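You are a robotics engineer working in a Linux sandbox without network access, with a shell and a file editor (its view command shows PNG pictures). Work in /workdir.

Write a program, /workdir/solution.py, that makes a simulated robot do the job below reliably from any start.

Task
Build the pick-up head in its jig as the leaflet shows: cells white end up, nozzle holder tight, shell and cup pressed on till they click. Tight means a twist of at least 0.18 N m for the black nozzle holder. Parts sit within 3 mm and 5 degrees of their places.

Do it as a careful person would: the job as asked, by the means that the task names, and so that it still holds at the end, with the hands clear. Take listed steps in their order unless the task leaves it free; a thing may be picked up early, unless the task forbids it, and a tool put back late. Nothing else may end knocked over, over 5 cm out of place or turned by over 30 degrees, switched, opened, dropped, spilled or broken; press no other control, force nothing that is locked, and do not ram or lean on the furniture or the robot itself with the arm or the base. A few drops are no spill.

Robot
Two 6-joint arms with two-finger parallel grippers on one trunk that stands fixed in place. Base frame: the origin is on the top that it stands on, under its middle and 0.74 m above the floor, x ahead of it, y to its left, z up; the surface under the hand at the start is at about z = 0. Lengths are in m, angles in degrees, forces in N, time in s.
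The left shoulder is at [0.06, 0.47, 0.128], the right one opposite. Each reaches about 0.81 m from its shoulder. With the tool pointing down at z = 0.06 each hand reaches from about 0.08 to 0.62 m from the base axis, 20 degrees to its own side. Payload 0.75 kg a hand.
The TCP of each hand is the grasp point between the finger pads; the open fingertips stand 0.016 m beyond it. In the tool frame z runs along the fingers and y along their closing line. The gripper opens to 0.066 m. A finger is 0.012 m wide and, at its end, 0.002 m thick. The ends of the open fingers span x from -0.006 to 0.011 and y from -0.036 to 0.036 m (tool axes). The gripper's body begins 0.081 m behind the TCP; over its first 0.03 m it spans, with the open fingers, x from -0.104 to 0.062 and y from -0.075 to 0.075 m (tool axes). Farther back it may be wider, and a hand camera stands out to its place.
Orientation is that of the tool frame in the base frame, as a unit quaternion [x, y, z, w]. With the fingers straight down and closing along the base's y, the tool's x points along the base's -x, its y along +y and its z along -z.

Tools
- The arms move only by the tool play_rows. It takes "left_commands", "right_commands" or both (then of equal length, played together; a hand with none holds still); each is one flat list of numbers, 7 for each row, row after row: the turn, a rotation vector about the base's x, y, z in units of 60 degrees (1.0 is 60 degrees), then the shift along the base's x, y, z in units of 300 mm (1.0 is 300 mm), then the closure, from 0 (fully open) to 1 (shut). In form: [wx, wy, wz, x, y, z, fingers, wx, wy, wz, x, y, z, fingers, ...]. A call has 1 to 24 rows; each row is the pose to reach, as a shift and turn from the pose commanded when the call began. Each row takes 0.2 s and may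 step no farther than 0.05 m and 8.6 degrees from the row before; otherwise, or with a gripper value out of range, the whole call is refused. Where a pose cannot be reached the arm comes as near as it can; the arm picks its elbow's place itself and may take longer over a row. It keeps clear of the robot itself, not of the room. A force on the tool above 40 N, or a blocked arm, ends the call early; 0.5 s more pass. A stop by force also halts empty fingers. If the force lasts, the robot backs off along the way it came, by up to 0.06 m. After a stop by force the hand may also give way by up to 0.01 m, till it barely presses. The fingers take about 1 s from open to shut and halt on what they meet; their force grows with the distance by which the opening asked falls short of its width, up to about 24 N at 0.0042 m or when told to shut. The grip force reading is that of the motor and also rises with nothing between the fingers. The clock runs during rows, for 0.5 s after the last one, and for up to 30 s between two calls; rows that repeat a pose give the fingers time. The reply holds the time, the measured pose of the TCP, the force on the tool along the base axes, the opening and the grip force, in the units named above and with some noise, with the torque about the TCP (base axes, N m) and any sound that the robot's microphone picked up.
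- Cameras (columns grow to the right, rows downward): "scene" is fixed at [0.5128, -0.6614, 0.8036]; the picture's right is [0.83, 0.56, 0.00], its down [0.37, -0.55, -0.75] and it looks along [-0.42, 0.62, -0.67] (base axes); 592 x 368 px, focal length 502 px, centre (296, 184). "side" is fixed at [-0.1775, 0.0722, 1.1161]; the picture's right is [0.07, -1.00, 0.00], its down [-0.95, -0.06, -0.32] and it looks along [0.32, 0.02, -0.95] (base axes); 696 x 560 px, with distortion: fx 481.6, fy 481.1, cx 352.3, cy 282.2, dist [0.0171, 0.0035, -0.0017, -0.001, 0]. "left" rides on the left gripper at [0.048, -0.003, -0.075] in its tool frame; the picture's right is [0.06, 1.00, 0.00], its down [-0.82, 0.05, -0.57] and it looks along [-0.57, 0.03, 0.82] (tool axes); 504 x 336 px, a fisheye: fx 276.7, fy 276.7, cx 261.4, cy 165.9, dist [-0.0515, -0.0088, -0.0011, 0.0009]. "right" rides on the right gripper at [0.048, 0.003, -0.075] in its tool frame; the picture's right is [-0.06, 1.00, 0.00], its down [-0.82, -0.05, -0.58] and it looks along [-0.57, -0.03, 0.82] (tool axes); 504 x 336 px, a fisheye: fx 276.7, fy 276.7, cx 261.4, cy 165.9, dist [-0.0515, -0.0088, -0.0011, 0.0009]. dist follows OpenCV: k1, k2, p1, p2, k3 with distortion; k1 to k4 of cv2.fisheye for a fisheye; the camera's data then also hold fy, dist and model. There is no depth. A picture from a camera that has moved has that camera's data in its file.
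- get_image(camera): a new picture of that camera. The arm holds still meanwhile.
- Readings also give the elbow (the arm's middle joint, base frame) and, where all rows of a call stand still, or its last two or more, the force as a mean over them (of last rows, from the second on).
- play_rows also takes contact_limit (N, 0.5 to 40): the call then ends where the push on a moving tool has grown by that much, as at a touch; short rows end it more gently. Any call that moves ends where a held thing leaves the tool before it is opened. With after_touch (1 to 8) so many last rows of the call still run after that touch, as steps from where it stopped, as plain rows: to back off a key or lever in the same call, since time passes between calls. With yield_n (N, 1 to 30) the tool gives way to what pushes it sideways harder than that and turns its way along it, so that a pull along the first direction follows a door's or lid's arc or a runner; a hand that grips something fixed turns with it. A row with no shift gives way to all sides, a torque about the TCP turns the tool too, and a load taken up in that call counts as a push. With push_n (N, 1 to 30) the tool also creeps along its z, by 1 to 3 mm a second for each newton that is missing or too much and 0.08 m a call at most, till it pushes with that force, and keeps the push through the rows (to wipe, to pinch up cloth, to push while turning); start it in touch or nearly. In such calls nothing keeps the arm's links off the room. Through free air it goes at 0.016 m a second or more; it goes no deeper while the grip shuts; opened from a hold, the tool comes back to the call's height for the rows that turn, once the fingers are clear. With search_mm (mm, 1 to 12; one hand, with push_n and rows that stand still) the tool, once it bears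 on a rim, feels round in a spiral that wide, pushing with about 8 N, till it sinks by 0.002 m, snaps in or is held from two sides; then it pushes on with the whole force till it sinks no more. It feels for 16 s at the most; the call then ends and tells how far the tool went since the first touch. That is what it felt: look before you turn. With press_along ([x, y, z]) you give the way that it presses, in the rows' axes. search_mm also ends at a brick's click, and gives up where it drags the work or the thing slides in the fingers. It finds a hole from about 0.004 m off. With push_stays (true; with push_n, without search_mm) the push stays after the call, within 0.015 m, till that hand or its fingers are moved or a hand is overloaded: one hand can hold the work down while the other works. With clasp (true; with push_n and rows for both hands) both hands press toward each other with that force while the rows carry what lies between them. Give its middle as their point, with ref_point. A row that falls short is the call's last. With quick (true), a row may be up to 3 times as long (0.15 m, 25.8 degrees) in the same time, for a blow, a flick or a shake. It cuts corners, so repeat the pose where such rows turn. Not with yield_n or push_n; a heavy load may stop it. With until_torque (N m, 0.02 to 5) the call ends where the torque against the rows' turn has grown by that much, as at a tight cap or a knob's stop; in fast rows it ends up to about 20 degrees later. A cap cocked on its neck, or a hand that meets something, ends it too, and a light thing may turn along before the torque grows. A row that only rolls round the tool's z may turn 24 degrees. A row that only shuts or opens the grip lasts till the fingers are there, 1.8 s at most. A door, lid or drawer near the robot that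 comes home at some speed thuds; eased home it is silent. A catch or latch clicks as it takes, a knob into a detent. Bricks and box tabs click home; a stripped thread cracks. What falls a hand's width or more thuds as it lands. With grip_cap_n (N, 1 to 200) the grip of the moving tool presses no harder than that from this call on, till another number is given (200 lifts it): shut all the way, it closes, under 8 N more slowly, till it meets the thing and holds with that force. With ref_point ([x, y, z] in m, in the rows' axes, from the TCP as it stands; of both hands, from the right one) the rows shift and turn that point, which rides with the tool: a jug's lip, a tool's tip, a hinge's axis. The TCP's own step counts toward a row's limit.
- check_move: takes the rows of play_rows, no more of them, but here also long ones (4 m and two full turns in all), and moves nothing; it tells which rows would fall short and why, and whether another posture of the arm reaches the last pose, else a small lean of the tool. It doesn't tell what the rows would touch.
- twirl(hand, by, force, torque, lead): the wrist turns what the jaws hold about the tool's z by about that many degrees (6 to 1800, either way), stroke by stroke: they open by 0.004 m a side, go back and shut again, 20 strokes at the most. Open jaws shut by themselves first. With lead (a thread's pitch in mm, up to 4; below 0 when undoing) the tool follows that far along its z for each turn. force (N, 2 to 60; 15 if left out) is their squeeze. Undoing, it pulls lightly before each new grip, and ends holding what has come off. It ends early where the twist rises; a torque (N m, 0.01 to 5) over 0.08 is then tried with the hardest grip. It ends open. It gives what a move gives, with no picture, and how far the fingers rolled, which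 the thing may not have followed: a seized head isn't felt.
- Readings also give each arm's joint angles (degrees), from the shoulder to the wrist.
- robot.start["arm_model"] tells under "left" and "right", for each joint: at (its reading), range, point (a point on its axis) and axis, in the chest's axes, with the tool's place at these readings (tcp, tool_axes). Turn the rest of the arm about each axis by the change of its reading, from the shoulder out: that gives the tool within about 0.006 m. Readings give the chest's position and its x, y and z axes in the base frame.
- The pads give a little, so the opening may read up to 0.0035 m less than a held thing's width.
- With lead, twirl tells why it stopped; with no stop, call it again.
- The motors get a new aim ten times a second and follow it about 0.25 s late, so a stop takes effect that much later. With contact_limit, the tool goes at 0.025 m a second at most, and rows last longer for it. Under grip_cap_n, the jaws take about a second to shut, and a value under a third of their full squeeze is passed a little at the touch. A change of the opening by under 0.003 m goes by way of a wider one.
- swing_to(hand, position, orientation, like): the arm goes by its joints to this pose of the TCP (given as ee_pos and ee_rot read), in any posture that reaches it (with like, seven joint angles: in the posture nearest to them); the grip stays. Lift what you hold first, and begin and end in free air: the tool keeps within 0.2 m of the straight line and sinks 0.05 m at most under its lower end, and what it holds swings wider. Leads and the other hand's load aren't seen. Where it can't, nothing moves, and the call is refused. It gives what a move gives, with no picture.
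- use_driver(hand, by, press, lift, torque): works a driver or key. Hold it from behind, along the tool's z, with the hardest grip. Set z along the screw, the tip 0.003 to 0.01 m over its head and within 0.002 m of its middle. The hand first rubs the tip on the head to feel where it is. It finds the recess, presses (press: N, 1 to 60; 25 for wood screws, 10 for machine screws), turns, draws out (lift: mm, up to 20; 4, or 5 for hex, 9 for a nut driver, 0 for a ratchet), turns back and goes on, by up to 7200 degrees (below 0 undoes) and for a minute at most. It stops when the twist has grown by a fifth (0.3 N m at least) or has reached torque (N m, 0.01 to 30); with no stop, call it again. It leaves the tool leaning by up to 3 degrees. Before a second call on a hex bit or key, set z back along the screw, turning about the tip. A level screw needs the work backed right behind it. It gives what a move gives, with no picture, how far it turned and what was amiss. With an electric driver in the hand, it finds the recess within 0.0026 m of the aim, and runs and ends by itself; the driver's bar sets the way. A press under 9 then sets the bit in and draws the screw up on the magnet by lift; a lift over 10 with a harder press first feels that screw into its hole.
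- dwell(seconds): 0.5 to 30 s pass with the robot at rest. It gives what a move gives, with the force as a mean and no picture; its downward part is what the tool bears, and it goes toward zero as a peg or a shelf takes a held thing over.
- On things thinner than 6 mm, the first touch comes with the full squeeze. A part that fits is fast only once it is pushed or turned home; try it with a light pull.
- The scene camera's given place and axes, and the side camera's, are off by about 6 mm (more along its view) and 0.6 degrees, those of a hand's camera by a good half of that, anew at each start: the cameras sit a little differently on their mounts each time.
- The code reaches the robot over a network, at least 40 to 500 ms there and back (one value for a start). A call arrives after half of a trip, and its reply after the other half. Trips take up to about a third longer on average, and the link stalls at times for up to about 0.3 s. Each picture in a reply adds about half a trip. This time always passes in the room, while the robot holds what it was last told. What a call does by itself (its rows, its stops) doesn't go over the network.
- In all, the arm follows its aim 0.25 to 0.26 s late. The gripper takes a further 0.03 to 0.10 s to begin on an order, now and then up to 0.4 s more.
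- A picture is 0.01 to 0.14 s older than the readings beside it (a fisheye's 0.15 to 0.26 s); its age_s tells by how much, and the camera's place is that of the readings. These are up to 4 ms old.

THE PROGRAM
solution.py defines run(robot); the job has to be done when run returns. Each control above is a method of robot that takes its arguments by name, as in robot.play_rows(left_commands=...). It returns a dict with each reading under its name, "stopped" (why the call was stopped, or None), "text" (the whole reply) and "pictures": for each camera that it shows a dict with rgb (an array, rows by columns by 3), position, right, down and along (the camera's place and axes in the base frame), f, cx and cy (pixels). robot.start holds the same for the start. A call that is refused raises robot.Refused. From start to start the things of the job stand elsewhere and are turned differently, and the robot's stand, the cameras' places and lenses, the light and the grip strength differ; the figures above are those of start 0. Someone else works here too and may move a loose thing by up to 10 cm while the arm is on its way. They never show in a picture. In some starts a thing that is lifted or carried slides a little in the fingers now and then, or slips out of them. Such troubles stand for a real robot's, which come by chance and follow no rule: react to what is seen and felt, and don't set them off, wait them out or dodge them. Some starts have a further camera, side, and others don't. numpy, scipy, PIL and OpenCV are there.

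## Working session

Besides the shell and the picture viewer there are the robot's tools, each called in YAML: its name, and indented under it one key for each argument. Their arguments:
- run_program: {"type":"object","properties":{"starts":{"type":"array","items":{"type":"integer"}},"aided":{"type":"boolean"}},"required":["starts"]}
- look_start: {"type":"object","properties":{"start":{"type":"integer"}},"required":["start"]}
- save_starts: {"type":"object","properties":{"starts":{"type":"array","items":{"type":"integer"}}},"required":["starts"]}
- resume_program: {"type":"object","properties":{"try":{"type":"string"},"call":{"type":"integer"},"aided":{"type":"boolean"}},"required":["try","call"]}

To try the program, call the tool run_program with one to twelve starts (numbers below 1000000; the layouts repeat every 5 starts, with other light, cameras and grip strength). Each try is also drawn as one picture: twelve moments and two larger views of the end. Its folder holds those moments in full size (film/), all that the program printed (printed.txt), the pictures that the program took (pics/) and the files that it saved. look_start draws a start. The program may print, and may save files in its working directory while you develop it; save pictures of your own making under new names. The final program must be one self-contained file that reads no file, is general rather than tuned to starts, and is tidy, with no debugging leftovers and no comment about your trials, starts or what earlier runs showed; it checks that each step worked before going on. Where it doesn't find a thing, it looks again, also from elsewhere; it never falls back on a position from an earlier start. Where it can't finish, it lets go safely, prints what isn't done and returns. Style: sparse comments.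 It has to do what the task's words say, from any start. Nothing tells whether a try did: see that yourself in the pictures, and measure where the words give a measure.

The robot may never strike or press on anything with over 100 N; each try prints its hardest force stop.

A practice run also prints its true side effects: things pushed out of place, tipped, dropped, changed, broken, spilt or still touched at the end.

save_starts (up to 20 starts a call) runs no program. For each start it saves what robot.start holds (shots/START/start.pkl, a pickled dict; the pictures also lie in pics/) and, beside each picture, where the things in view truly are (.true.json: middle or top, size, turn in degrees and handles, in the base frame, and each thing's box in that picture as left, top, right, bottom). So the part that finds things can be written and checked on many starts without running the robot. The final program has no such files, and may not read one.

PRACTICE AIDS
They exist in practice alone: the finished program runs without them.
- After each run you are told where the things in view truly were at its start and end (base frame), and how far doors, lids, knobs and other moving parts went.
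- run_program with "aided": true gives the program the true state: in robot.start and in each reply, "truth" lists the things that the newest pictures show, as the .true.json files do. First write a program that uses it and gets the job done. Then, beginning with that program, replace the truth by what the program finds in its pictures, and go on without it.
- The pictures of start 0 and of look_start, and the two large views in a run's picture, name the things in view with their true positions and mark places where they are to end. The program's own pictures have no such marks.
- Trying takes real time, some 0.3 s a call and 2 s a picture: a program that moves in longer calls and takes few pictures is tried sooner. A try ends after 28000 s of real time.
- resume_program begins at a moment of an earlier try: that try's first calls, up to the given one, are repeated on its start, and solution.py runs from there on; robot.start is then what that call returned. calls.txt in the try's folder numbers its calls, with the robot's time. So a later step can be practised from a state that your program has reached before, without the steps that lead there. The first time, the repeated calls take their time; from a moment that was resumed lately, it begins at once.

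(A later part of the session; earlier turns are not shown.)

run_program:
  starts: [160,161,162,163,164,165,166,167,168,169]
  aided: false

```text
start 160: the program ran to its end; ended at 1032 s after 664 calls; force stops 0; side effects: none; picture: runs/060_start160/film.png
truly, at the start (base frame, m): purple cell middle [0.015, 0.256, 0.029], turned 103.0 degrees; purple cell middle [0.026, 0.212, 0.029], turned 103.0 degrees; small air pump middle [0.036, 0.168, 0.03], turned 103.0 degrees; yellow filter middle [0.046, 0.124, 0.016], turned 103.0 degrees; green seal ring middle [0.171, -0.023, 0.015], turned 82.0 degrees; white shell middle [0.164, 0.212, 0.035], turned -95.0 degrees; black nozzle holder middle [0.117, -0.131, 0.026], turned 128.0 degrees; red suction cup middle [0.211, -0.146, 0.009], turned 115.0 degrees; leaflet middle [0.439, -0.53, 0.133], turned -90.0 degrees; white sample box right lid wing middle [0.201, -0.499, 0.002], turned to 0.0 degrees (shut 90.0, open 0.0); white sample box right back ear middle [0.212, -0.6, 0.002], turned to 0.0 degrees (shut 90.0, open 0.0); white sample box right side middle [0.212, -0.702, 0.002], turned to -0.0 degrees (shut 90.0, open 0.0); white sample box lid middle [0.1, -0.502, 0.002], turned to -0.0 degrees (shut 90.0, open 0.0); white sample box lid flap middle [0.1, -0.41, 0.002], turned to 0.0 degrees (shut 90.0, open 0.0); white sample box back wall middle [0.1, -0.599, 0.002], turned to -0.0 degrees (shut 90.0, open 0.0); white sample box middle [0.1, -0.702, 0.002], turned 0.0 degrees
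truly, at the end (base frame, m): purple cell middle [0.15, 0.08, 0.039], turned 128.0 degrees; purple cell middle [0.15, 0.099, 0.039], turned 122.0 degrees; small air pump middle [0.131, 0.09, 0.04], turned -180.0 degrees; yellow filter middle [0.14, 0.09, 0.088], turned 121.0 degrees; green seal ring middle [0.14, 0.089, 0.079], turned 82.0 degrees; white shell middle [0.14, 0.09, 0.055], turned -91.0 degrees; black nozzle holder middle [0.14, 0.09, 0.107], turned 126.0 degrees; red suction cup middle [0.14, 0.09, 0.134], turned 130.0 degrees; leaflet middle [0.439, -0.53, 0.133], turned -90.0 degrees; white sample box right lid wing middle [0.201, -0.499, 0.002], turned to 0.0 degrees (shut 90.0, open 0.0); white sample box lid flap middle [0.1, -0.41, 0.002], turned to 0.0 degrees (shut 90.0, open 0.0); white sample box lid middle [0.1, -0.502, 0.002], turned to -0.0 degrees (shut 90.0, open 0.0); white sample box right back ear middle [0.212, -0.6, 0.002], turned to 0.0 degrees (shut 90.0, open 0.0); white sample box back wall middle [0.1, -0.599, 0.002], turned to -0.0 degrees (shut 90.0, open 0.0); leaflet middle [0.425, -0.046, 0.133], turned -83.0 degrees; parts block middle [0.031, 0.191, 0.007], turned -77.0 degrees
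truly, parts that move: white sample box right lid wing turns from 90 (shut) to 0 (open) degrees: 0 at the start, 0 to 0 on the way, 0 at the end; white sample box right back ear turns from 90 (shut) to 0 (open) degrees: 0 at the start, 0 to 0 on the way, 0 at the end; white sample box right side turns from 90 (shut) to 0 (open) degrees: -0 at the start, -0 to -0 on the way, -0 at the end; white sample box lid turns from 90 (shut) to 0 (open) degrees: -0 at the start, -0 to -0 on the way, -0 at the end; white sample box lid flap turns from 90 (shut) to 0 (open) degrees: 0 at the start, 0 to 0 on the way, 0 at the end; white sample box back wall turns from 90 (shut) to 0 (open) degrees: -0 at the start, -0 to -0 on the way, -0 at the end
The pick-up head is built.

start 161: the program ran to its end; ended at 1363 s after 816 calls; force stops 0; side effects: none; picture: runs/060_start161/film.png
truly, at the start (base frame, m): purple cell middle [0.064, 0.304, 0.029], turned 87.0 degrees; purple cell middle [0.061, 0.259, 0.029], turned 87.0 degrees; small air pump middle [0.058, 0.214, 0.03], turned 87.0 degrees; yellow filter middle [0.056, 0.169, 0.016], turned 87.0 degrees; green seal ring middle [0.131, -0.076, 0.015], turned 74.0 degrees; white shell middle [0.243, 0.225, 0.035], turned -88.0 degrees; black nozzle holder middle [0.039, -0.076, 0.026], turned 95.0 degrees; red suction cup middle [0.109, -0.152, 0.009], turned 117.0 degrees; leaflet middle [0.389, -0.58, 0.133], turned -90.0 degrees; white sample box right lid wing middle [0.151, -0.549, 0.002], turned to 0.0 degrees (shut 90.0, open 0.0); white sample box right back ear middle [0.162, -0.65, 0.002], turned to 0.0 degrees (shut 90.0, open 0.0); white sample box lid middle [0.05, -0.552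, 0.002], turned to -0.0 degrees (shut 90.0, open 0.0); white sample box back wall middle [0.05, -0.649, 0.002], turned to -0.0 degrees (shut 90.0, open 0.0)
truly, at the end (base frame, m): purple cell middle [0.1, 0.031, 0.039], turned 100.0 degrees; purple cell middle [0.1, 0.049, 0.039], turned 78.0 degrees; small air pump middle [0.081, 0.04, 0.04], turned 146.0 degrees; yellow filter middle [0.09, 0.041, 0.088], turned 108.0 degrees; green seal ring middle [0.091, 0.041, 0.079], turned 86.0 degrees; white shell middle [0.09, 0.04, 0.055], turned -90.0 degrees; black nozzle holder middle [0.09, 0.04, 0.107], turned 97.0 degrees; red suction cup middle [0.09, 0.04, 0.134], turned 125.0 degrees; leaflet middle [0.389, -0.58, 0.133], turned -90.0 degrees; white sample box right lid wing middle [0.151, -0.549, 0.002], turned to 0.0 degrees (shut 90.0, open 0.0); parts block middle [0.06, 0.237, 0.007], turned -93.0 degrees; leaflet middle [0.313, -0.055, 0.133], turned -100.0 degrees; white sample box lid middle [0.05, -0.552, 0.002], turned to -0.0 degrees (shut 90.0, open 0.0); white sample box right back ear middle [0.162, -0.65, 0.002], turned to 0.0 degrees (shut 90.0, open 0.0); seal rest middle [0.136, -0.077, 0.008], turned -106.0 degrees
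truly, parts that move: white sample box right lid wing turns from 90 (shut) to 0 (open) degrees: 0 at the start, 0 to 0 on the way, 0 at the end; white sample box right back ear turns from 90 (shut) to 0 (open) degrees: 0 at the start, 0 to 0 on the way, 0 at the end; white sample box lid turns from 90 (shut) to 0 (open) degrees: -0 at the start, -0 to -0 on the way, -0 at the end; white sample box back wall turns from 90 (shut) to 0 (open) degrees: -0 at the start, -0 to -0 on the way, -0 at the end; white sample box right side turns from 90 (shut) to 0 (open) degrees: -0 at the start, -0 to -0 on the way, -0 at the end; white sample box left lid wing turns from 90 (shut) to 0 (open) degrees: 0 at the start, 0 to 0 on the way, 0 at the end
The pick-up head is built.

start 162: the program ran to its end; ended at 1663 s after 1178 calls; force stops 0; side effects: none; picture: runs/060_start162/film.png
truly, at the start (base frame, m): purple cell middle [0.003, 0.338, 0.029], turned 93.0 degrees; purple cell middle [0.005, 0.293, 0.029], turned 93.0 degrees; small air pump middle [0.007, 0.248, 0.03], turned 93.0 degrees; yellow filter middle [0.009, 0.203, 0.016], turned 93.0 degrees; green seal ring middle [0.033, -0.097, 0.015], turned 63.0 degrees; white shell middle [0.104, 0.336, 0.035], turned -98.0 degrees; black nozzle holder middle [0.173, 0.001, 0.026], turned 103.0 degrees; red suction cup middle [0.131, -0.231, 0.009], turned 115.0 degrees; leaflet middle [0.439, -0.53, 0.133], turned -90.0 degrees; white sample box right lid wing middle [0.201, -0.499, 0.002], turned to 0.0 degrees (shut 90.0, open 0.0); white sample box right back ear middle [0.212, -0.6, 0.002], turned to 0.0 degrees (shut 90.0, open 0.0); white sample box right side middle [0.212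, -0.702, 0.002], turned to -0.0 degrees (shut 90.0, open 0.0); white sample box lid middle [0.1, -0.502, 0.002], turned to -0.0 degrees (shut 90.0, open 0.0); white sample box lid flap middle [0.1, -0.41, 0.002], turned to 0.0 degrees (shut 90.0, open 0.0); white sample box back wall middle [0.1, -0.599, 0.002], turned to -0.0 degrees (shut 90.0, open 0.0); leaflet middle [0.369, 0.106, 0.133], turned -92.0 degrees
truly, at the end (base frame, m): purple cell middle [0.15, 0.08, 0.039], turned -178.0 degrees; purple cell middle [0.15, 0.1, 0.039], turned 124.0 degrees; small air pump middle [0.13, 0.089, 0.04], turned -57.0 degrees; yellow filter middle [0.14, 0.09, 0.088], turned 106.0 degrees; green seal ring middle [0.14, 0.09, 0.079], turned -27.0 degrees; white shell middle [0.14, 0.09, 0.055], turned -90.0 degrees; black nozzle holder middle [0.14, 0.09, 0.107], turned 96.0 degrees; red suction cup middle [0.14, 0.09, 0.134], turned 158.0 degrees; leaflet middle [0.439, -0.53, 0.133], turned -90.0 degrees; white sample box right lid wing middle [0.201, -0.499, 0.002], turned to 0.0 degrees (shut 90.0, open 0.0); white sample box lid flap middle [0.1, -0.41, 0.002], turned to 0.0 degrees (shut 90.0, open 0.0); white sample box lid middle [0.1, -0.502, 0.002], turned to -0.0 degrees (shut 90.0, open 0.0); white sample box right back ear middle [0.212, -0.6, 0.002], turned to 0.0 degrees (shut 90.0, open 0.0); parts block middle [0.006, 0.272, 0.007], turned -87.0 degrees; leaflet middle [0.464, 0.107, 0.133], turned -80.0 degrees; white sample box back wall middle [0.1, -0.599, 0.002], turned to -0.0 degrees (shut 90.0, open 0.0)
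truly, parts that move: white sample box right lid wing turns from 90 (shut) to 0 (open) degrees: 0 at the start, 0 to 0 on the way, 0 at the end; white sample box right back ear turns from 90 (shut) to 0 (open) degrees: 0 at the start, 0 to 0 on the way, 0 at the end; white sample box right side turns from 90 (shut) to 0 (open) degrees: -0 at the start, -0 to -0 on the way, -0 at the end; white sample box lid turns from 90 (shut) to 0 (open) degrees: -0 at the start, -0 to -0 on the way, -0 at the end; white sample box lid flap turns from 90 (shut) to 0 (open) degrees: 0 at the start, 0 to 0 on the way, 0 at the end; white sample box back wall turns from 90 (shut) to 0 (open) degrees: -0 at the start, -0 to -0 on the way, -0 at the end
Fitting the cell: the cell does not go in.
Fitting the cup: the right arm was stopped (stopped in row 14 (right hand): the held thing left the tool; the commanded pose is now the measured one).
The pick-up head is built.

start 163: the program ran to its end; ended at 1314 s after 777 calls; force stops 0; side effects: none; picture: runs/060_start163/film.png
truly, at the start (base frame, m): purple cell middle [0.009, 0.309, 0.029], turned 102.0 degrees; purple cell middle [0.018, 0.265, 0.029], turned 102.0 degrees; small air pump middle [0.027, 0.221, 0.03], turned 102.0 degrees; yellow filter middle [0.036, 0.177, 0.016], turned 102.0 degrees; green seal ring middle [0.027, -0.118, 0.015], turned 68.0 degrees; white shell middle [0.248, 0.142, 0.035], turned -74.0 degrees; black nozzle holder middle [0.144, -0.174, 0.026], turned 117.0 degrees; red suction cup middle [0.189, -0.29, 0.009], turned 115.0 degrees; leaflet middle [0.389, -0.58, 0.133], turned -90.0 degrees; leaflet middle [0.392, 0.15, 0.133], turned -89.0 degrees;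 white sample box right lid wing middle [0.151, -0.549, 0.002], turned to 0.0 degrees (shut 90.0, open 0.0); white sample box right back ear middle [0.162, -0.65, 0.002], turned to 0.0 degrees (shut 90.0, open 0.0); parts block middle [0.023, 0.243, 0.007], turned -78.0 degrees; white sample box lid middle [0.05, -0.552, 0.002], turned to -0.0 degrees (shut 90.0, open 0.0); white sample box back wall middle [0.05, -0.649, 0.002], turned to -0.0 degrees (shut 90.0, open 0.0)
truly, at the end (base frame, m): purple cell middle [0.1, 0.03, 0.039], turned -79.0 degrees; purple cell middle [0.1, 0.05, 0.039], turned 142.0 degrees; small air pump middle [0.081, 0.04, 0.04], turned 144.0 degrees; yellow filter middle [0.09, 0.041, 0.088], turned 115.0 degrees; green seal ring middle [0.089, 0.04, 0.079], turned 53.0 degrees; white shell middle [0.09, 0.04, 0.055], turned -91.0 degrees; black nozzle holder middle [0.09, 0.04, 0.107], turned 112.0 degrees; red suction cup middle [0.09, 0.04, 0.134], turned 145.0 degrees; leaflet middle [0.389, -0.58, 0.133], turned -90.0 degrees; leaflet middle [0.392, 0.15, 0.133], turned -89.0 degrees; white sample box right lid wing middle [0.151, -0.549, 0.002], turned to 0.0 degrees (shut 90.0, open 0.0); white sample box lid middle [0.05, -0.552, 0.002], turned to -0.0 degrees (shut 90.0, open 0.0); parts block middle [0.023, 0.24, 0.007], turned -78.0 degrees; white sample box right back ear middle [0.162, -0.65, 0.002], turned to 0.0 degrees (shut 90.0, open 0.0)
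truly, parts that move: white sample box right lid wing turns from 90 (shut) to 0 (open) degrees: 0 at the start, 0 to 0 on the way, 0 at the end; white sample box right back ear turns from 90 (shut) to 0 (open) degrees: 0 at the start, 0 to 0 on the way, 0 at the end; white sample box lid turns from 90 (shut) to 0 (open) degrees: -0 at the start, -0 to -0 on the way, -0 at the end; white sample box back wall turns from 90 (shut) to 0 (open) degrees: -0 at the start, -0 to -0 on the way, -0 at the end; white sample box right side turns from 90 (shut) to 0 (open) degrees: -0 at the start, -0 to -0 on the way, -0 at the end; white sample box left lid wing turns from 90 (shut) to 0 (open) degrees: 0 at the start, 0 to 0 on the way, 0 at the end
The pick-up head is built.

start 164: the program ran to its end; ended at 1037 s after 730 calls; force stops 0; side effects: none; picture: runs/060_start164/film.png
truly, at the start (base frame, m): purple cell middle [0.104, -0.301, 0.029], turned -119.0 degrees; purple cell middle [0.126, -0.261, 0.029], turned -119.0 degrees; small air pump middle [0.148, -0.222, 0.03], turned -119.0 degrees; yellow filter middle [0.17, -0.183, 0.016], turned -119.0 degrees; green seal ring middle [0.055, 0.095, 0.015], turned -58.0 degrees; white shell middle [0.018, -0.308, 0.035], turned 97.0 degrees; black nozzle holder middle [0.098, -0.034, 0.026], turned -129.0 degrees; red suction cup middle [-0.036, 0.131, 0.009], turned -98.0 degrees; seal rest middle [0.055, 0.095, 0.008], turned 122.0 degrees; parts block middle [0.137, -0.242, 0.007], turned 61.0 degrees; grey end plate middle [0.01, -0.14, 0.018], turned 90.0 degrees
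truly, at the end (base frame, m): purple cell middle [0.0, -0.13, 0.039], turned 54.0 degrees; purple cell middle [-0.001, -0.15, 0.039], turned -79.0 degrees; small air pump middle [0.019, -0.14, 0.04], turned -81.0 degrees; yellow filter middle [0.009, -0.14, 0.088], turned -62.0 degrees; green seal ring middle [0.009, -0.14, 0.079], turned -53.0 degrees; white shell middle [0.01, -0.14, 0.055], turned 89.0 degrees; black nozzle holder middle [0.01, -0.14, 0.107], turned -95.0 degrees; red suction cup middle [0.01, -0.14, 0.134], turned -53.0 degrees; white sample box left lid wing middle [0.151, 0.449, 0.002], turned to 0.0 degrees (shut 90.0, open 0.0); parts block middle [0.136, -0.241, 0.007], turned 61.0 degrees; white sample box left back ear middle [0.162, 0.55, 0.002], turned to 0.0 degrees (shut 90.0, open 0.0); white sample box lid flap middle [0.05, 0.36, 0.002], turned to 0.0 degrees (shut 90.0, open 0.0); white sample box lid middle [0.05, 0.452, 0.002], turned to -0.0 degrees (shut 90.0, open 0.0); white sample box back wall middle [0.05, 0.549, 0.002], turned to -0.0 degrees (shut 90.0, open 0.0); white sample box left side middle [0.162, 0.652, 0.002], turned to 0.0 degrees (shut 90.0, open 0.0); white sample box right lid wing middle [-0.051, 0.449, 0.002], turned to 0.0 degrees (shut 90.0, open 0.0)
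truly, parts that move: white sample box lid flap turns from 90 (shut) to 0 (open) degrees: 0 at the start, 0 to 0 on the way, 0 at the end; white sample box left lid wing turns from 90 (shut) to 0 (open) degrees: 0 at the start, 0 to 0 on the way, 0 at the end; white sample box left back ear turns from 90 (shut) to 0 (open) degrees: 0 at the start, 0 to 0 on the way, 0 at the end; white sample box lid turns from 90 (shut) to 0 (open) degrees: -0 at the start, -0 to -0 on the way, -0 at the end; white sample box back wall turns from 90 (shut) to 0 (open) degrees: -0 at the start, -0 to -0 on the way, -0 at the end; white sample box left side turns from 90 (shut) to 0 (open) degrees: 0 at the start, 0 to 0 on the way, 0 at the end; white sample box right lid wing turns from 90 (shut) to 0 (open) degrees: 0 at the start, 0 to 0 on the way, 0 at the end
The pick-up head is built.

start 165: the program ran to its end; ended at 1103 s after 788 calls; force stops 0; side effects: none; picture: runs/060_start165/film.png
truly, at the start (base frame, m): purple cell middle [0.015, 0.256, 0.029], turned 103.0 degrees; purple cell middle [0.026, 0.212, 0.029], turned 103.0 degrees; small air pump middle [0.036, 0.168, 0.03], turned 103.0 degrees; yellow filter middle [0.046, 0.124, 0.016], turned 103.0 degrees; green seal ring middle [0.171, -0.023, 0.015], turned 82.0 degrees; white shell middle [0.164, 0.212, 0.035], turned -95.0 degrees; black nozzle holder middle [0.117, -0.131, 0.026], turned 128.0 degrees; red suction cup middle [0.211, -0.146, 0.009], turned 115.0 degrees; leaflet middle [0.439, -0.53, 0.133], turned -90.0 degrees; white sample box right lid wing middle [0.201, -0.499, 0.002], turned to 0.0 degrees (shut 90.0, open 0.0); white sample box right back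 ear middle [0.212, -0.6, 0.002], turned to 0.0 degrees (shut 90.0, open 0.0); white sample box right side middle [0.212, -0.702, 0.002], turned to -0.0 degrees (shut 90.0, open 0.0); white sample box lid middle [0.1, -0.502, 0.002], turned to -0.0 degrees (shut 90.0, open 0.0); white sample box lid flap middle [0.1, -0.41, 0.002], turned to 0.0 degrees (shut 90.0, open 0.0); white sample box back wall middle [0.1, -0.599, 0.002], turned to -0.0 degrees (shut 90.0, open 0.0); white sample box middle [0.1, -0.702, 0.002], turned 0.0 degrees
truly, at the end (base frame, m): purple cell middle [0.15, 0.08, 0.039], turned 126.0 degrees; purple cell middle [0.149, 0.099, 0.039], turned 122.0 degrees; small air pump middle [0.13, 0.09, 0.04], turned 169.0 degrees; yellow filter middle [0.139, 0.09, 0.088], turned 125.0 degrees; green seal ring middle [0.14, 0.09, 0.079], turned 79.0 degrees; white shell middle [0.14, 0.09, 0.055], turned -90.0 degrees; black nozzle holder middle [0.14, 0.09, 0.107], turned 119.0 degrees; red suction cup middle [0.14, 0.09, 0.134], turned 130.0 degrees; leaflet middle [0.439, -0.53, 0.133], turned -90.0 degrees; white sample box right lid wing middle [0.201, -0.499, 0.002], turned to 0.0 degrees (shut 90.0, open 0.0); white sample box lid flap middle [0.1, -0.41, 0.002], turned to 0.0 degrees (shut 90.0, open 0.0); white sample box lid middle [0.1, -0.502, 0.002], turned to -0.0 degrees (shut 90.0, open 0.0); white sample box right back ear middle [0.212, -0.6, 0.002], turned to 0.0 degrees (shut 90.0, open 0.0); white sample box back wall middle [0.1, -0.599, 0.002], turned to -0.0 degrees (shut 90.0, open 0.0); parts block middle [0.031, 0.191, 0.007], turned -77.0 degrees; leaflet middle [0.425, -0.046, 0.133], turned -83.0 degrees
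truly, parts that move: white sample box right lid wing turns from 90 (shut) to 0 (open) degrees: 0 at the start, 0 to 0 on the way, 0 at the end; white sample box right back ear turns from 90 (shut) to 0 (open) degrees: 0 at the start, 0 to 0 on the way, 0 at the end; white sample box right side turns from 90 (shut) to 0 (open) degrees: -0 at the start, -0 to -0 on the way, -0 at the end; white sample box lid turns from 90 (shut) to 0 (open) degrees: -0 at the start, -0 to -0 on the way, -0 at the end; white sample box lid flap turns from 90 (shut) to 0 (open) degrees: 0 at the start, 0 to 0 on the way, 0 at the end; white sample box back wall turns from 90 (shut) to 0 (open) degrees: -0 at the start, -0 to -0 on the way, -0 at the end
The pick-up head is built.

start 166: the program ran to its end; ended at 1111 s after 792 calls; force stops 0; side effects: none; picture: runs/060_start166/film.png
truly, at the start (base frame, m): purple cell middle [0.064, 0.304, 0.029], turned 87.0 degrees; purple cell middle [0.061, 0.259, 0.029], turned 87.0 degrees; small air pump middle [0.058, 0.214, 0.03], turned 87.0 degrees; yellow filter middle [0.056, 0.169, 0.016], turned 87.0 degrees; green seal ring middle [0.131, -0.076, 0.015], turned 74.0 degrees; white shell middle [0.243, 0.225, 0.035], turned -88.0 degrees; black nozzle holder middle [0.039, -0.076, 0.026], turned 95.0 degrees; red suction cup middle [0.109, -0.152, 0.009], turned 117.0 degrees; leaflet middle [0.389, -0.58, 0.133], turned -90.0 degrees; white sample box right lid wing middle [0.151, -0.549, 0.002], turned to 0.0 degrees (shut 90.0, open 0.0); white sample box right back ear middle [0.162, -0.65, 0.002], turned to 0.0 degrees (shut 90.0, open 0.0); white sample box lid middle [0.05, -0.552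, 0.002], turned to -0.0 degrees (shut 90.0, open 0.0); parts block middle [0.06, 0.236, 0.007], turned -93.0 degrees; white sample box back wall middle [0.05, -0.649, 0.002], turned to -0.0 degrees (shut 90.0, open 0.0)
truly, at the end (base frame, m): purple cell middle [0.099, 0.03, 0.039], turned 87.0 degrees; purple cell middle [0.1, 0.049, 0.039], turned 90.0 degrees; small air pump middle [0.08, 0.04, 0.04], turned 157.0 degrees; yellow filter middle [0.09, 0.04, 0.088], turned 110.0 degrees; green seal ring middle [0.09, 0.039, 0.079], turned 78.0 degrees; white shell middle [0.09, 0.04, 0.055], turned -91.0 degrees; black nozzle holder middle [0.09, 0.04, 0.107], turned 96.0 degrees; red suction cup middle [0.09, 0.04, 0.134], turned 124.0 degrees; leaflet middle [0.389, -0.58, 0.133], turned -90.0 degrees; white sample box right lid wing middle [0.151, -0.549, 0.002], turned to 0.0 degrees (shut 90.0, open 0.0); parts block middle [0.059, 0.236, 0.007], turned -94.0 degrees; leaflet middle [0.313, -0.055, 0.133], turned -100.0 degrees; white sample box lid middle [0.05, -0.552, 0.002], turned to -0.0 degrees (shut 90.0, open 0.0); white sample box right back ear middle [0.162, -0.65, 0.002], turned to 0.0 degrees (shut 90.0, open 0.0); seal rest middle [0.137, -0.077, 0.008], turned -106.0 degrees
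truly, parts that move: white sample box right lid wing turns from 90 (shut) to 0 (open) degrees: 0 at the start, 0 to 0 on the way, 0 at the end; white sample box right back ear turns from 90 (shut) to 0 (open) degrees: 0 at the start, 0 to 0 on the way, 0 at the end; white sample box lid turns from 90 (shut) to 0 (open) degrees: -0 at the start, -0 to -0 on the way, -0 at the end; white sample box back wall turns from 90 (shut) to 0 (open) degrees: -0 at the start, -0 to -0 on the way, -0 at the end; white sample box right side turns from 90 (shut) to 0 (open) degrees: -0 at the start, -0 to -0 on the way, -0 at the end; white sample box left lid wing turns from 90 (shut) to 0 (open) degrees: 0 at the start, 0 to 0 on the way, 0 at the end
The pick-up head is built.

start 167: the program ran to its end; ended at 1695 s after 1034 calls; force stops 0; side effects: none; picture: runs/060_start167/film.png
truly, at the start (base frame, m): purple cell middle [0.003, 0.338, 0.029], turned 93.0 degrees; purple cell middle [0.005, 0.293, 0.029], turned 93.0 degrees; small air pump middle [0.007, 0.248, 0.03], turned 93.0 degrees; yellow filter middle [0.009, 0.203, 0.016], turned 93.0 degrees; green seal ring middle [0.033, -0.097, 0.015], turned 63.0 degrees; white shell middle [0.104, 0.336, 0.035], turned -98.0 degrees; black nozzle holder middle [0.173, 0.001, 0.026], turned 103.0 degrees; red suction cup middle [0.131, -0.231, 0.009], turned 115.0 degrees; leaflet middle [0.439, -0.53, 0.133], turned -90.0 degrees; white sample box right lid wing middle [0.201, -0.499, 0.002], turned to 0.0 degrees (shut 90.0, open 0.0); white sample box right back ear middle [0.212, -0.6, 0.002], turned to 0.0 degrees (shut 90.0, open 0.0); white sample box right side middle [0.212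, -0.702, 0.002], turned to -0.0 degrees (shut 90.0, open 0.0); white sample box lid middle [0.1, -0.502, 0.002], turned to -0.0 degrees (shut 90.0, open 0.0); white sample box lid flap middle [0.1, -0.41, 0.002], turned to 0.0 degrees (shut 90.0, open 0.0); white sample box back wall middle [0.1, -0.599, 0.002], turned to -0.0 degrees (shut 90.0, open 0.0); leaflet middle [0.369, 0.106, 0.133], turned -92.0 degrees
truly, at the end (base frame, m): purple cell middle [0.15, 0.08, 0.039], turned 180.0 degrees; purple cell middle [0.15, 0.1, 0.039], turned 123.0 degrees; small air pump middle [0.13, 0.09, 0.04], turned -164.0 degrees; yellow filter middle [0.14, 0.09, 0.088], turned 119.0 degrees; green seal ring middle [0.14, 0.089, 0.079], turned -27.0 degrees; white shell middle [0.14, 0.09, 0.055], turned -91.0 degrees; black nozzle holder middle [0.14, 0.09, 0.107], turned 97.0 degrees; red suction cup middle [0.14, 0.09, 0.134], turned 79.0 degrees; leaflet middle [0.439, -0.53, 0.133], turned -90.0 degrees; white sample box right lid wing middle [0.201, -0.499, 0.002], turned to 0.0 degrees (shut 90.0, open 0.0); white sample box lid flap middle [0.1, -0.41, 0.002], turned to 0.0 degrees (shut 90.0, open 0.0); white sample box lid middle [0.1, -0.502, 0.002], turned to -0.0 degrees (shut 90.0, open 0.0); leaflet middle [0.369, 0.106, 0.133], turned -92.0 degrees; white sample box right back ear middle [0.212, -0.6, 0.002], turned to 0.0 degrees (shut 90.0, open 0.0); parts block middle [0.006, 0.268, 0.007], turned -87.0 degrees; white sample box back wall middle [0.1, -0.599, 0.002], turned to -0.0 degrees (shut 90.0, open 0.0)
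truly, parts that move: white sample box right lid wing turns from 90 (shut) to 0 (open) degrees: 0 at the start, 0 to 0 on the way, 0 at the end; white sample box right back ear turns from 90 (shut) to 0 (open) degrees: 0 at the start, 0 to 0 on the way, 0 at the end; white sample box right side turns from 90 (shut) to 0 (open) degrees: -0 at the start, -0 to -0 on the way, -0 at the end; white sample box lid turns from 90 (shut) to 0 (open) degrees: -0 at the start, -0 to -0 on the way, -0 at the end; white sample box lid flap turns from 90 (shut) to 0 (open) degrees: 0 at the start, 0 to 0 on the way, 0 at the end; white sample box back wall turns from 90 (shut) to 0 (open) degrees: -0 at the start, -0 to -0 on the way, -0 at the end
Fitting the cell: the cell does not go in.
The pick-up head is built.

start 168: the program ran to its end; ended at 1097 s after 795 calls; force stops 0; side effects: none; picture: runs/060_start168/film.png
truly, at the start (base frame, m): purple cell middle [0.009, 0.309, 0.029], turned 102.0 degrees; purple cell middle [0.018, 0.265, 0.029], turned 102.0 degrees; small air pump middle [0.027, 0.221, 0.03], turned 102.0 degrees; yellow filter middle [0.036, 0.177, 0.016], turned 102.0 degrees; green seal ring middle [0.027, -0.118, 0.015], turned 68.0 degrees; white shell middle [0.248, 0.142, 0.035], turned -74.0 degrees; black nozzle holder middle [0.144, -0.174, 0.026], turned 117.0 degrees; red suction cup middle [0.189, -0.29, 0.009], turned 115.0 degrees; leaflet middle [0.389, -0.58, 0.133], turned -90.0 degrees; leaflet middle [0.392, 0.15, 0.133], turned -89.0 degrees; white sample box right lid wing middle [0.151, -0.549, 0.002], turned to 0.0 degrees (shut 90.0, open 0.0); white sample box right back ear middle [0.162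, -0.65, 0.002], turned to 0.0 degrees (shut 90.0, open 0.0); parts block middle [0.023, 0.243, 0.007], turned -78.0 degrees; white sample box lid middle [0.05, -0.552, 0.002], turned to -0.0 degrees (shut 90.0, open 0.0); white sample box back wall middle [0.05, -0.649, 0.002], turned to -0.0 degrees (shut 90.0, open 0.0)
truly, at the end (base frame, m): purple cell middle [0.1, 0.03, 0.039], turned -79.0 degrees; purple cell middle [0.1, 0.049, 0.039], turned 141.0 degrees; small air pump middle [0.08, 0.04, 0.04], turned 153.0 degrees; yellow filter middle [0.09, 0.04, 0.088], turned 111.0 degrees; green seal ring middle [0.091, 0.04, 0.079], turned 59.0 degrees; white shell middle [0.09, 0.04, 0.055], turned -90.0 degrees; black nozzle holder middle [0.09, 0.04, 0.107], turned 114.0 degrees; red suction cup middle [0.09, 0.04, 0.134], turned 142.0 degrees; leaflet middle [0.389, -0.58, 0.133], turned -90.0 degrees; leaflet middle [0.392, 0.15, 0.133], turned -89.0 degrees; white sample box right lid wing middle [0.151, -0.549, 0.002], turned to 0.0 degrees (shut 90.0, open 0.0); white sample box lid middle [0.05, -0.552, 0.002], turned to -0.0 degrees (shut 90.0, open 0.0); parts block middle [0.022, 0.242, 0.007], turned -79.0 degrees; white sample box right back ear middle [0.162, -0.65, 0.002], turned to 0.0 degrees (shut 90.0, open 0.0)
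truly, parts that move: white sample box right lid wing turns from 90 (shut) to 0 (open) degrees: 0 at the start, 0 to 0 on the way, 0 at the end; white sample box right back ear turns from 90 (shut) to 0 (open) degrees: 0 at the start, 0 to 0 on the way, 0 at the end; white sample box lid turns from 90 (shut) to 0 (open) degrees: -0 at the start, -0 to -0 on the way, -0 at the end; white sample box back wall turns from 90 (shut) to 0 (open) degrees: -0 at the start, -0 to -0 on the way, -0 at the end; white sample box right side turns from 90 (shut) to 0 (open) degrees: -0 at the start, -0 to -0 on the way, -0 at the end; white sample box left lid wing turns from 90 (shut) to 0 (open) degrees: 0 at the start, 0 to 0 on the way, 0 at the end
The pick-up head is built.

start 169: the program ran to its end; ended at 1235 s after 919 calls; force stops 0; side effects: none; picture: runs/060_start169/film.png
truly, at the start (base frame, m): purple cell middle [0.104, -0.301, 0.029], turned -119.0 degrees; purple cell middle [0.126, -0.261, 0.029], turned -119.0 degrees; small air pump middle [0.148, -0.222, 0.03], turned -119.0 degrees; yellow filter middle [0.17, -0.183, 0.016], turned -119.0 degrees; green seal ring middle [0.055, 0.095, 0.015], turned -58.0 degrees; white shell middle [0.018, -0.308, 0.035], turned 97.0 degrees; black nozzle holder middle [0.098, -0.034, 0.026], turned -129.0 degrees; red suction cup middle [-0.036, 0.131, 0.009], turned -98.0 degrees; seal rest middle [0.055, 0.095, 0.008], turned 122.0 degrees; parts block middle [0.137, -0.242, 0.007], turned 61.0 degrees; grey end plate middle [0.01, -0.14, 0.018], turned 90.0 degrees
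truly, at the end (base frame, m): purple cell middle [0.001, -0.13, 0.039], turned 55.0 degrees; purple cell middle [0.0, -0.149, 0.039], turned -79.0 degrees; small air pump middle [0.019, -0.14, 0.04], turned -81.0 degrees; yellow filter middle [0.01, -0.14, 0.088], turned -84.0 degrees; green seal ring middle [0.01, -0.139, 0.079], turned -60.0 degrees; white shell middle [0.01, -0.14, 0.055], turned 90.0 degrees; black nozzle holder middle [0.01, -0.14, 0.107], turned -97.0 degrees; red suction cup middle [0.01, -0.14, 0.134], turned -54.0 degrees; white sample box left lid wing middle [0.151, 0.449, 0.002], turned to 0.0 degrees (shut 90.0, open 0.0); parts block middle [0.136, -0.241, 0.007], turned 61.0 degrees; white sample box lid flap middle [0.05, 0.36, 0.002], turned to 0.0 degrees (shut 90.0, open 0.0); white sample box lid middle [0.05, 0.452, 0.002], turned to -0.0 degrees (shut 90.0, open 0.0); white sample box right lid wing middle [-0.051, 0.449, 0.002], turned to 0.0 degrees (shut 90.0, open 0.0)
truly, parts that move: white sample box lid flap turns from 90 (shut) to 0 (open) degrees: 0 at the start, 0 to 0 on the way, 0 at the end; white sample box left lid wing turns from 90 (shut) to 0 (open) degrees: 0 at the start, 0 to 0 on the way, 0 at the end; white sample box lid turns from 90 (shut) to 0 (open) degrees: -0 at the start, -0 to -0 on the way, -0 at the end; white sample box right lid wing turns from 90 (shut) to 0 (open) degrees: 0 at the start, 0 to 0 on the way, 0 at the end; white sample box left back ear turns from 90 (shut) to 0 (open) degrees: 0 at the start, 0 to 0 on the way, 0 at the end; white sample box back wall turns from 90 (shut) to 0 (open) degrees: -0 at the start, -0 to -0 on the way, -0 at the end; white sample box left side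 turns from 90 (shut) to 0 (open) degrees: 0 at the start, 0 to 0 on the way, 0 at the end
The pick-up head is built.
```

```bash
cd /workdir; cp solution.py final_060.py; ls runs/060_start162 runs/060_start167; ls runs/060_start167/pics | wc -l; sed -n 1,12p runs/060_start167/calls.txt | cut -c1-250; grep -n -i "thud\|left the tool\|stopped" runs/060_start16*/calls.txt | cut -c1-220 | head -40
```

```text
runs/060_start162:
calls.txt
film
film.png
pics
printed.txt
solution.py

runs/060_start167:
calls.txt
film
film.png
pics
printed.txt
solution.py
262
1 0.9 s swing_to
2 2.0 s swing_to
3 3.6 s play_rows
4 6.1 s play_rows
5 7.9 s play_rows
6 10.3 s play_rows
7 15.5 s play_rows
8 17.3 s play_rows
9 17.6 s get_image
10 23.0 s play_rows
11 24.3 s play_rows
12 24.6 s get_image
```

View /workdir/runs/060_start167/film.png

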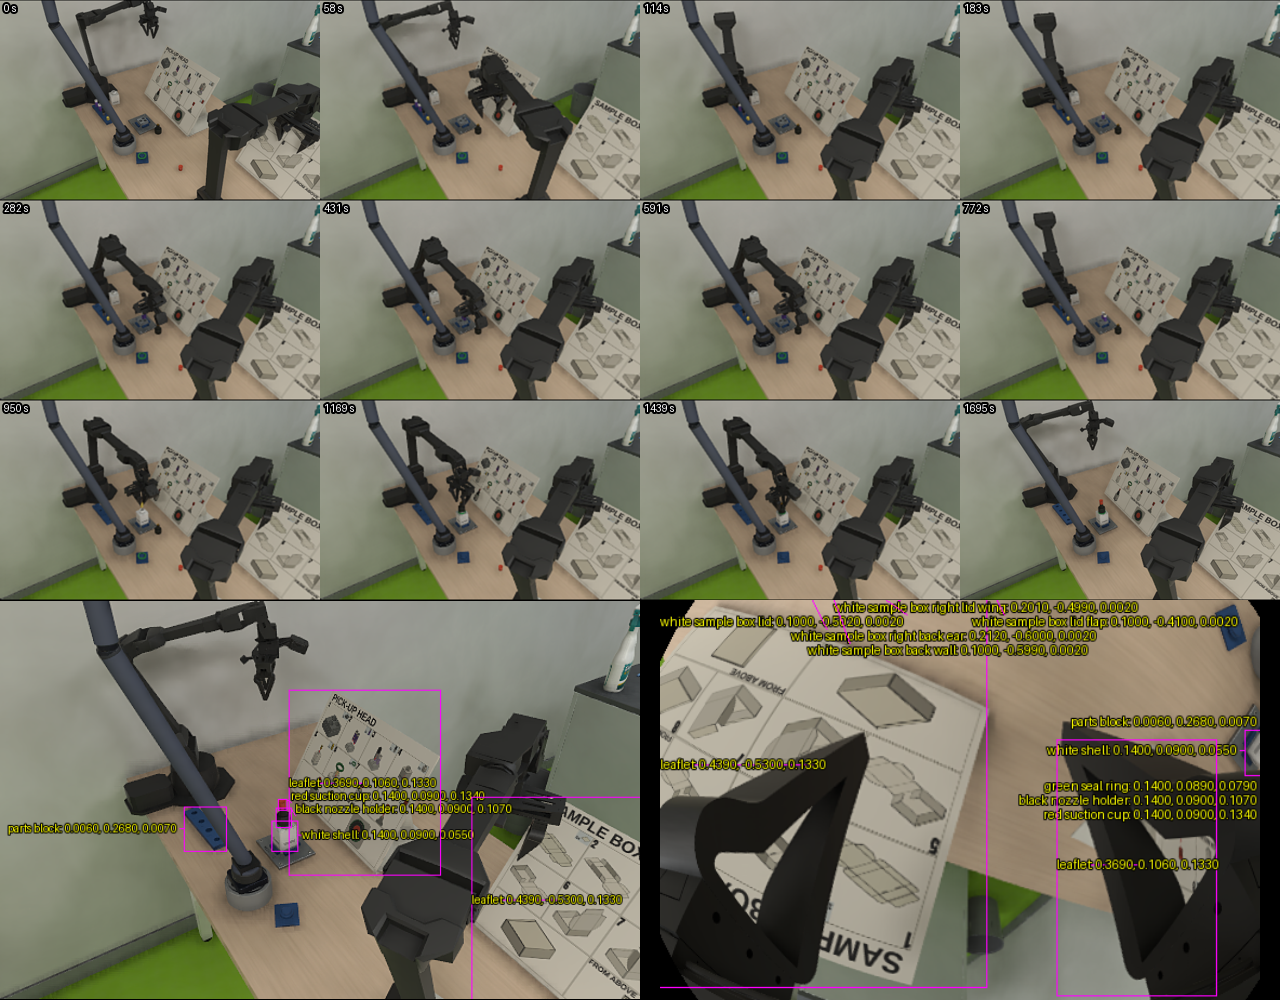

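```bash
cd /workdir; ls runs/060_start167/pics | grep -v json | tr '\n' ' ' | cut -c1-1500; echo; grep get_image runs/060_start167/calls.txt | awk '{printf "%s:%s ",NR,$2}' | cut -c1-1500
```

```text
000_left.png 000_right.png 000_scene.png 000_side.png 011_left.png 015_left.png 017_left.png 020_left.png 022_left.png 028_right.png 032_right.png 034_right.png 037_right.png 039_right.png 045_right.png 051_left.png 053_left.png 059_left.png 074_left.png 077_left.png 079_left.png 081_left.png 086_left.png 1009_left.png 1012_right.png 1014_right.png 1019_right.png 1021_right.png 1023_right.png 1025_right.png 1027_right.png 1031_right.png 1046_right.png 1048_right.png 1050_right.png 1061_right.png 1076_right.png 1079_left.png 1099_left.png 110_left.png 113_left.png 115_left.png 121_left.png 132_left.png 134_left.png 137_left.png 139_left.png 142_left.png 162_left.png 183_left.png 208_left.png 232_left.png 251_left.png 268_left.png 282_left.png 303_left.png 326_left.png 345_left.png 362_left.png 378_left.png 397_left.png 413_left.png 434_left.png 445_left.png 447_left.png 450_left.png 452_left.png 455_left.png 472_right.png 474_right.png 478_right.png 489_right.png 491_right.png 494_right.png 496_right.png 504_right.png 528_right.png 531_left.png 533_left.png 538_left.png 546_left.png 548_left.png 550_left.png 552_left.png 557_left.png 579_left.png 581_left.png 583_left.png 588_left.png 597_left.png 599_left.png 601_left.png 603_left.png 606_left.png 622_left.png 624_left.png 626_left.png 629_left.png 641_left.png 643_left.png 645_left.png 650_left.png 672_left.png 675_right.png 677_right.png 685_right.png 687_right.png 690_right.png 703_right.png 705_right.png 707_right.png 711

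1:17.6 2:24.6 3:27.1 4:29.6 5:32.2 6:46.1 7:53.2 8:55.8 9:58.4 10:61.2 11:73.4 12:90.7 13:93.3 14:100.1 15:118.6 16:123.0 17:125.3 18:127.7 19:132.6 20:162.8 21:173.7 22:176.2 23:182.9 24:198.4 25:203.2 26:205.6 27:207.8 28:211.5 29:237.1 30:264.1 31:296.7 32:328.0 33:352.0 34:374.6 35:392.7 36:420.8 37:451.7 38:477.1 39:499.6 40:520.7 41:546.1 42:567.4 43:595.8 44:619.0 45:621.4 46:623.8 47:626.0 48:629.6 49:665.0 50:667.8 51:673.0 52:690.1 53:693.7 54:696.1 55:698.8 56:710.0 57:745.6 58:766.0 59:768.6 60:773.9 61:786.4 62:792.4 63:795.0 64:797.6 65:804.2 66:836.2 67:842.2 68:844.6 69:851.5 70:864.7 71:869.1 72:871.4 73:873.7 74:877.3 75:906.5 76:916.1 77:919.1 78:922.7 79:940.5 80:944.7 81:946.5 82:951.5 83:984.1 84:993.6 85:996.7 86:1007.4 87:1009.6 88:1013.0 89:1032.3 90:1037.8 91:1039.9 92:1044.9 93:1078.0 94:1091.2 95:1093.9 96:1099.4 97:1121.2 98:1124.5 99:1126.7 100:1131.7 101:1156.6 102:1174.3 103:1178.1 104:1231.3 105:1273.3 106:1315.8 107:1357.4 108:1360.0 109:1368.1 110:1419.0 111:1462.9 112:1532.6 113:1548.7 114:1552.3 115:1560.7 116:1564.6 117:1567.5 118:1576.3 119:1579.6 120:1584.8 121:1605.5 122:1610.8 123:1612.7 124:1628.0 125:1651.2 126:1661.8 127:1689.6 
```

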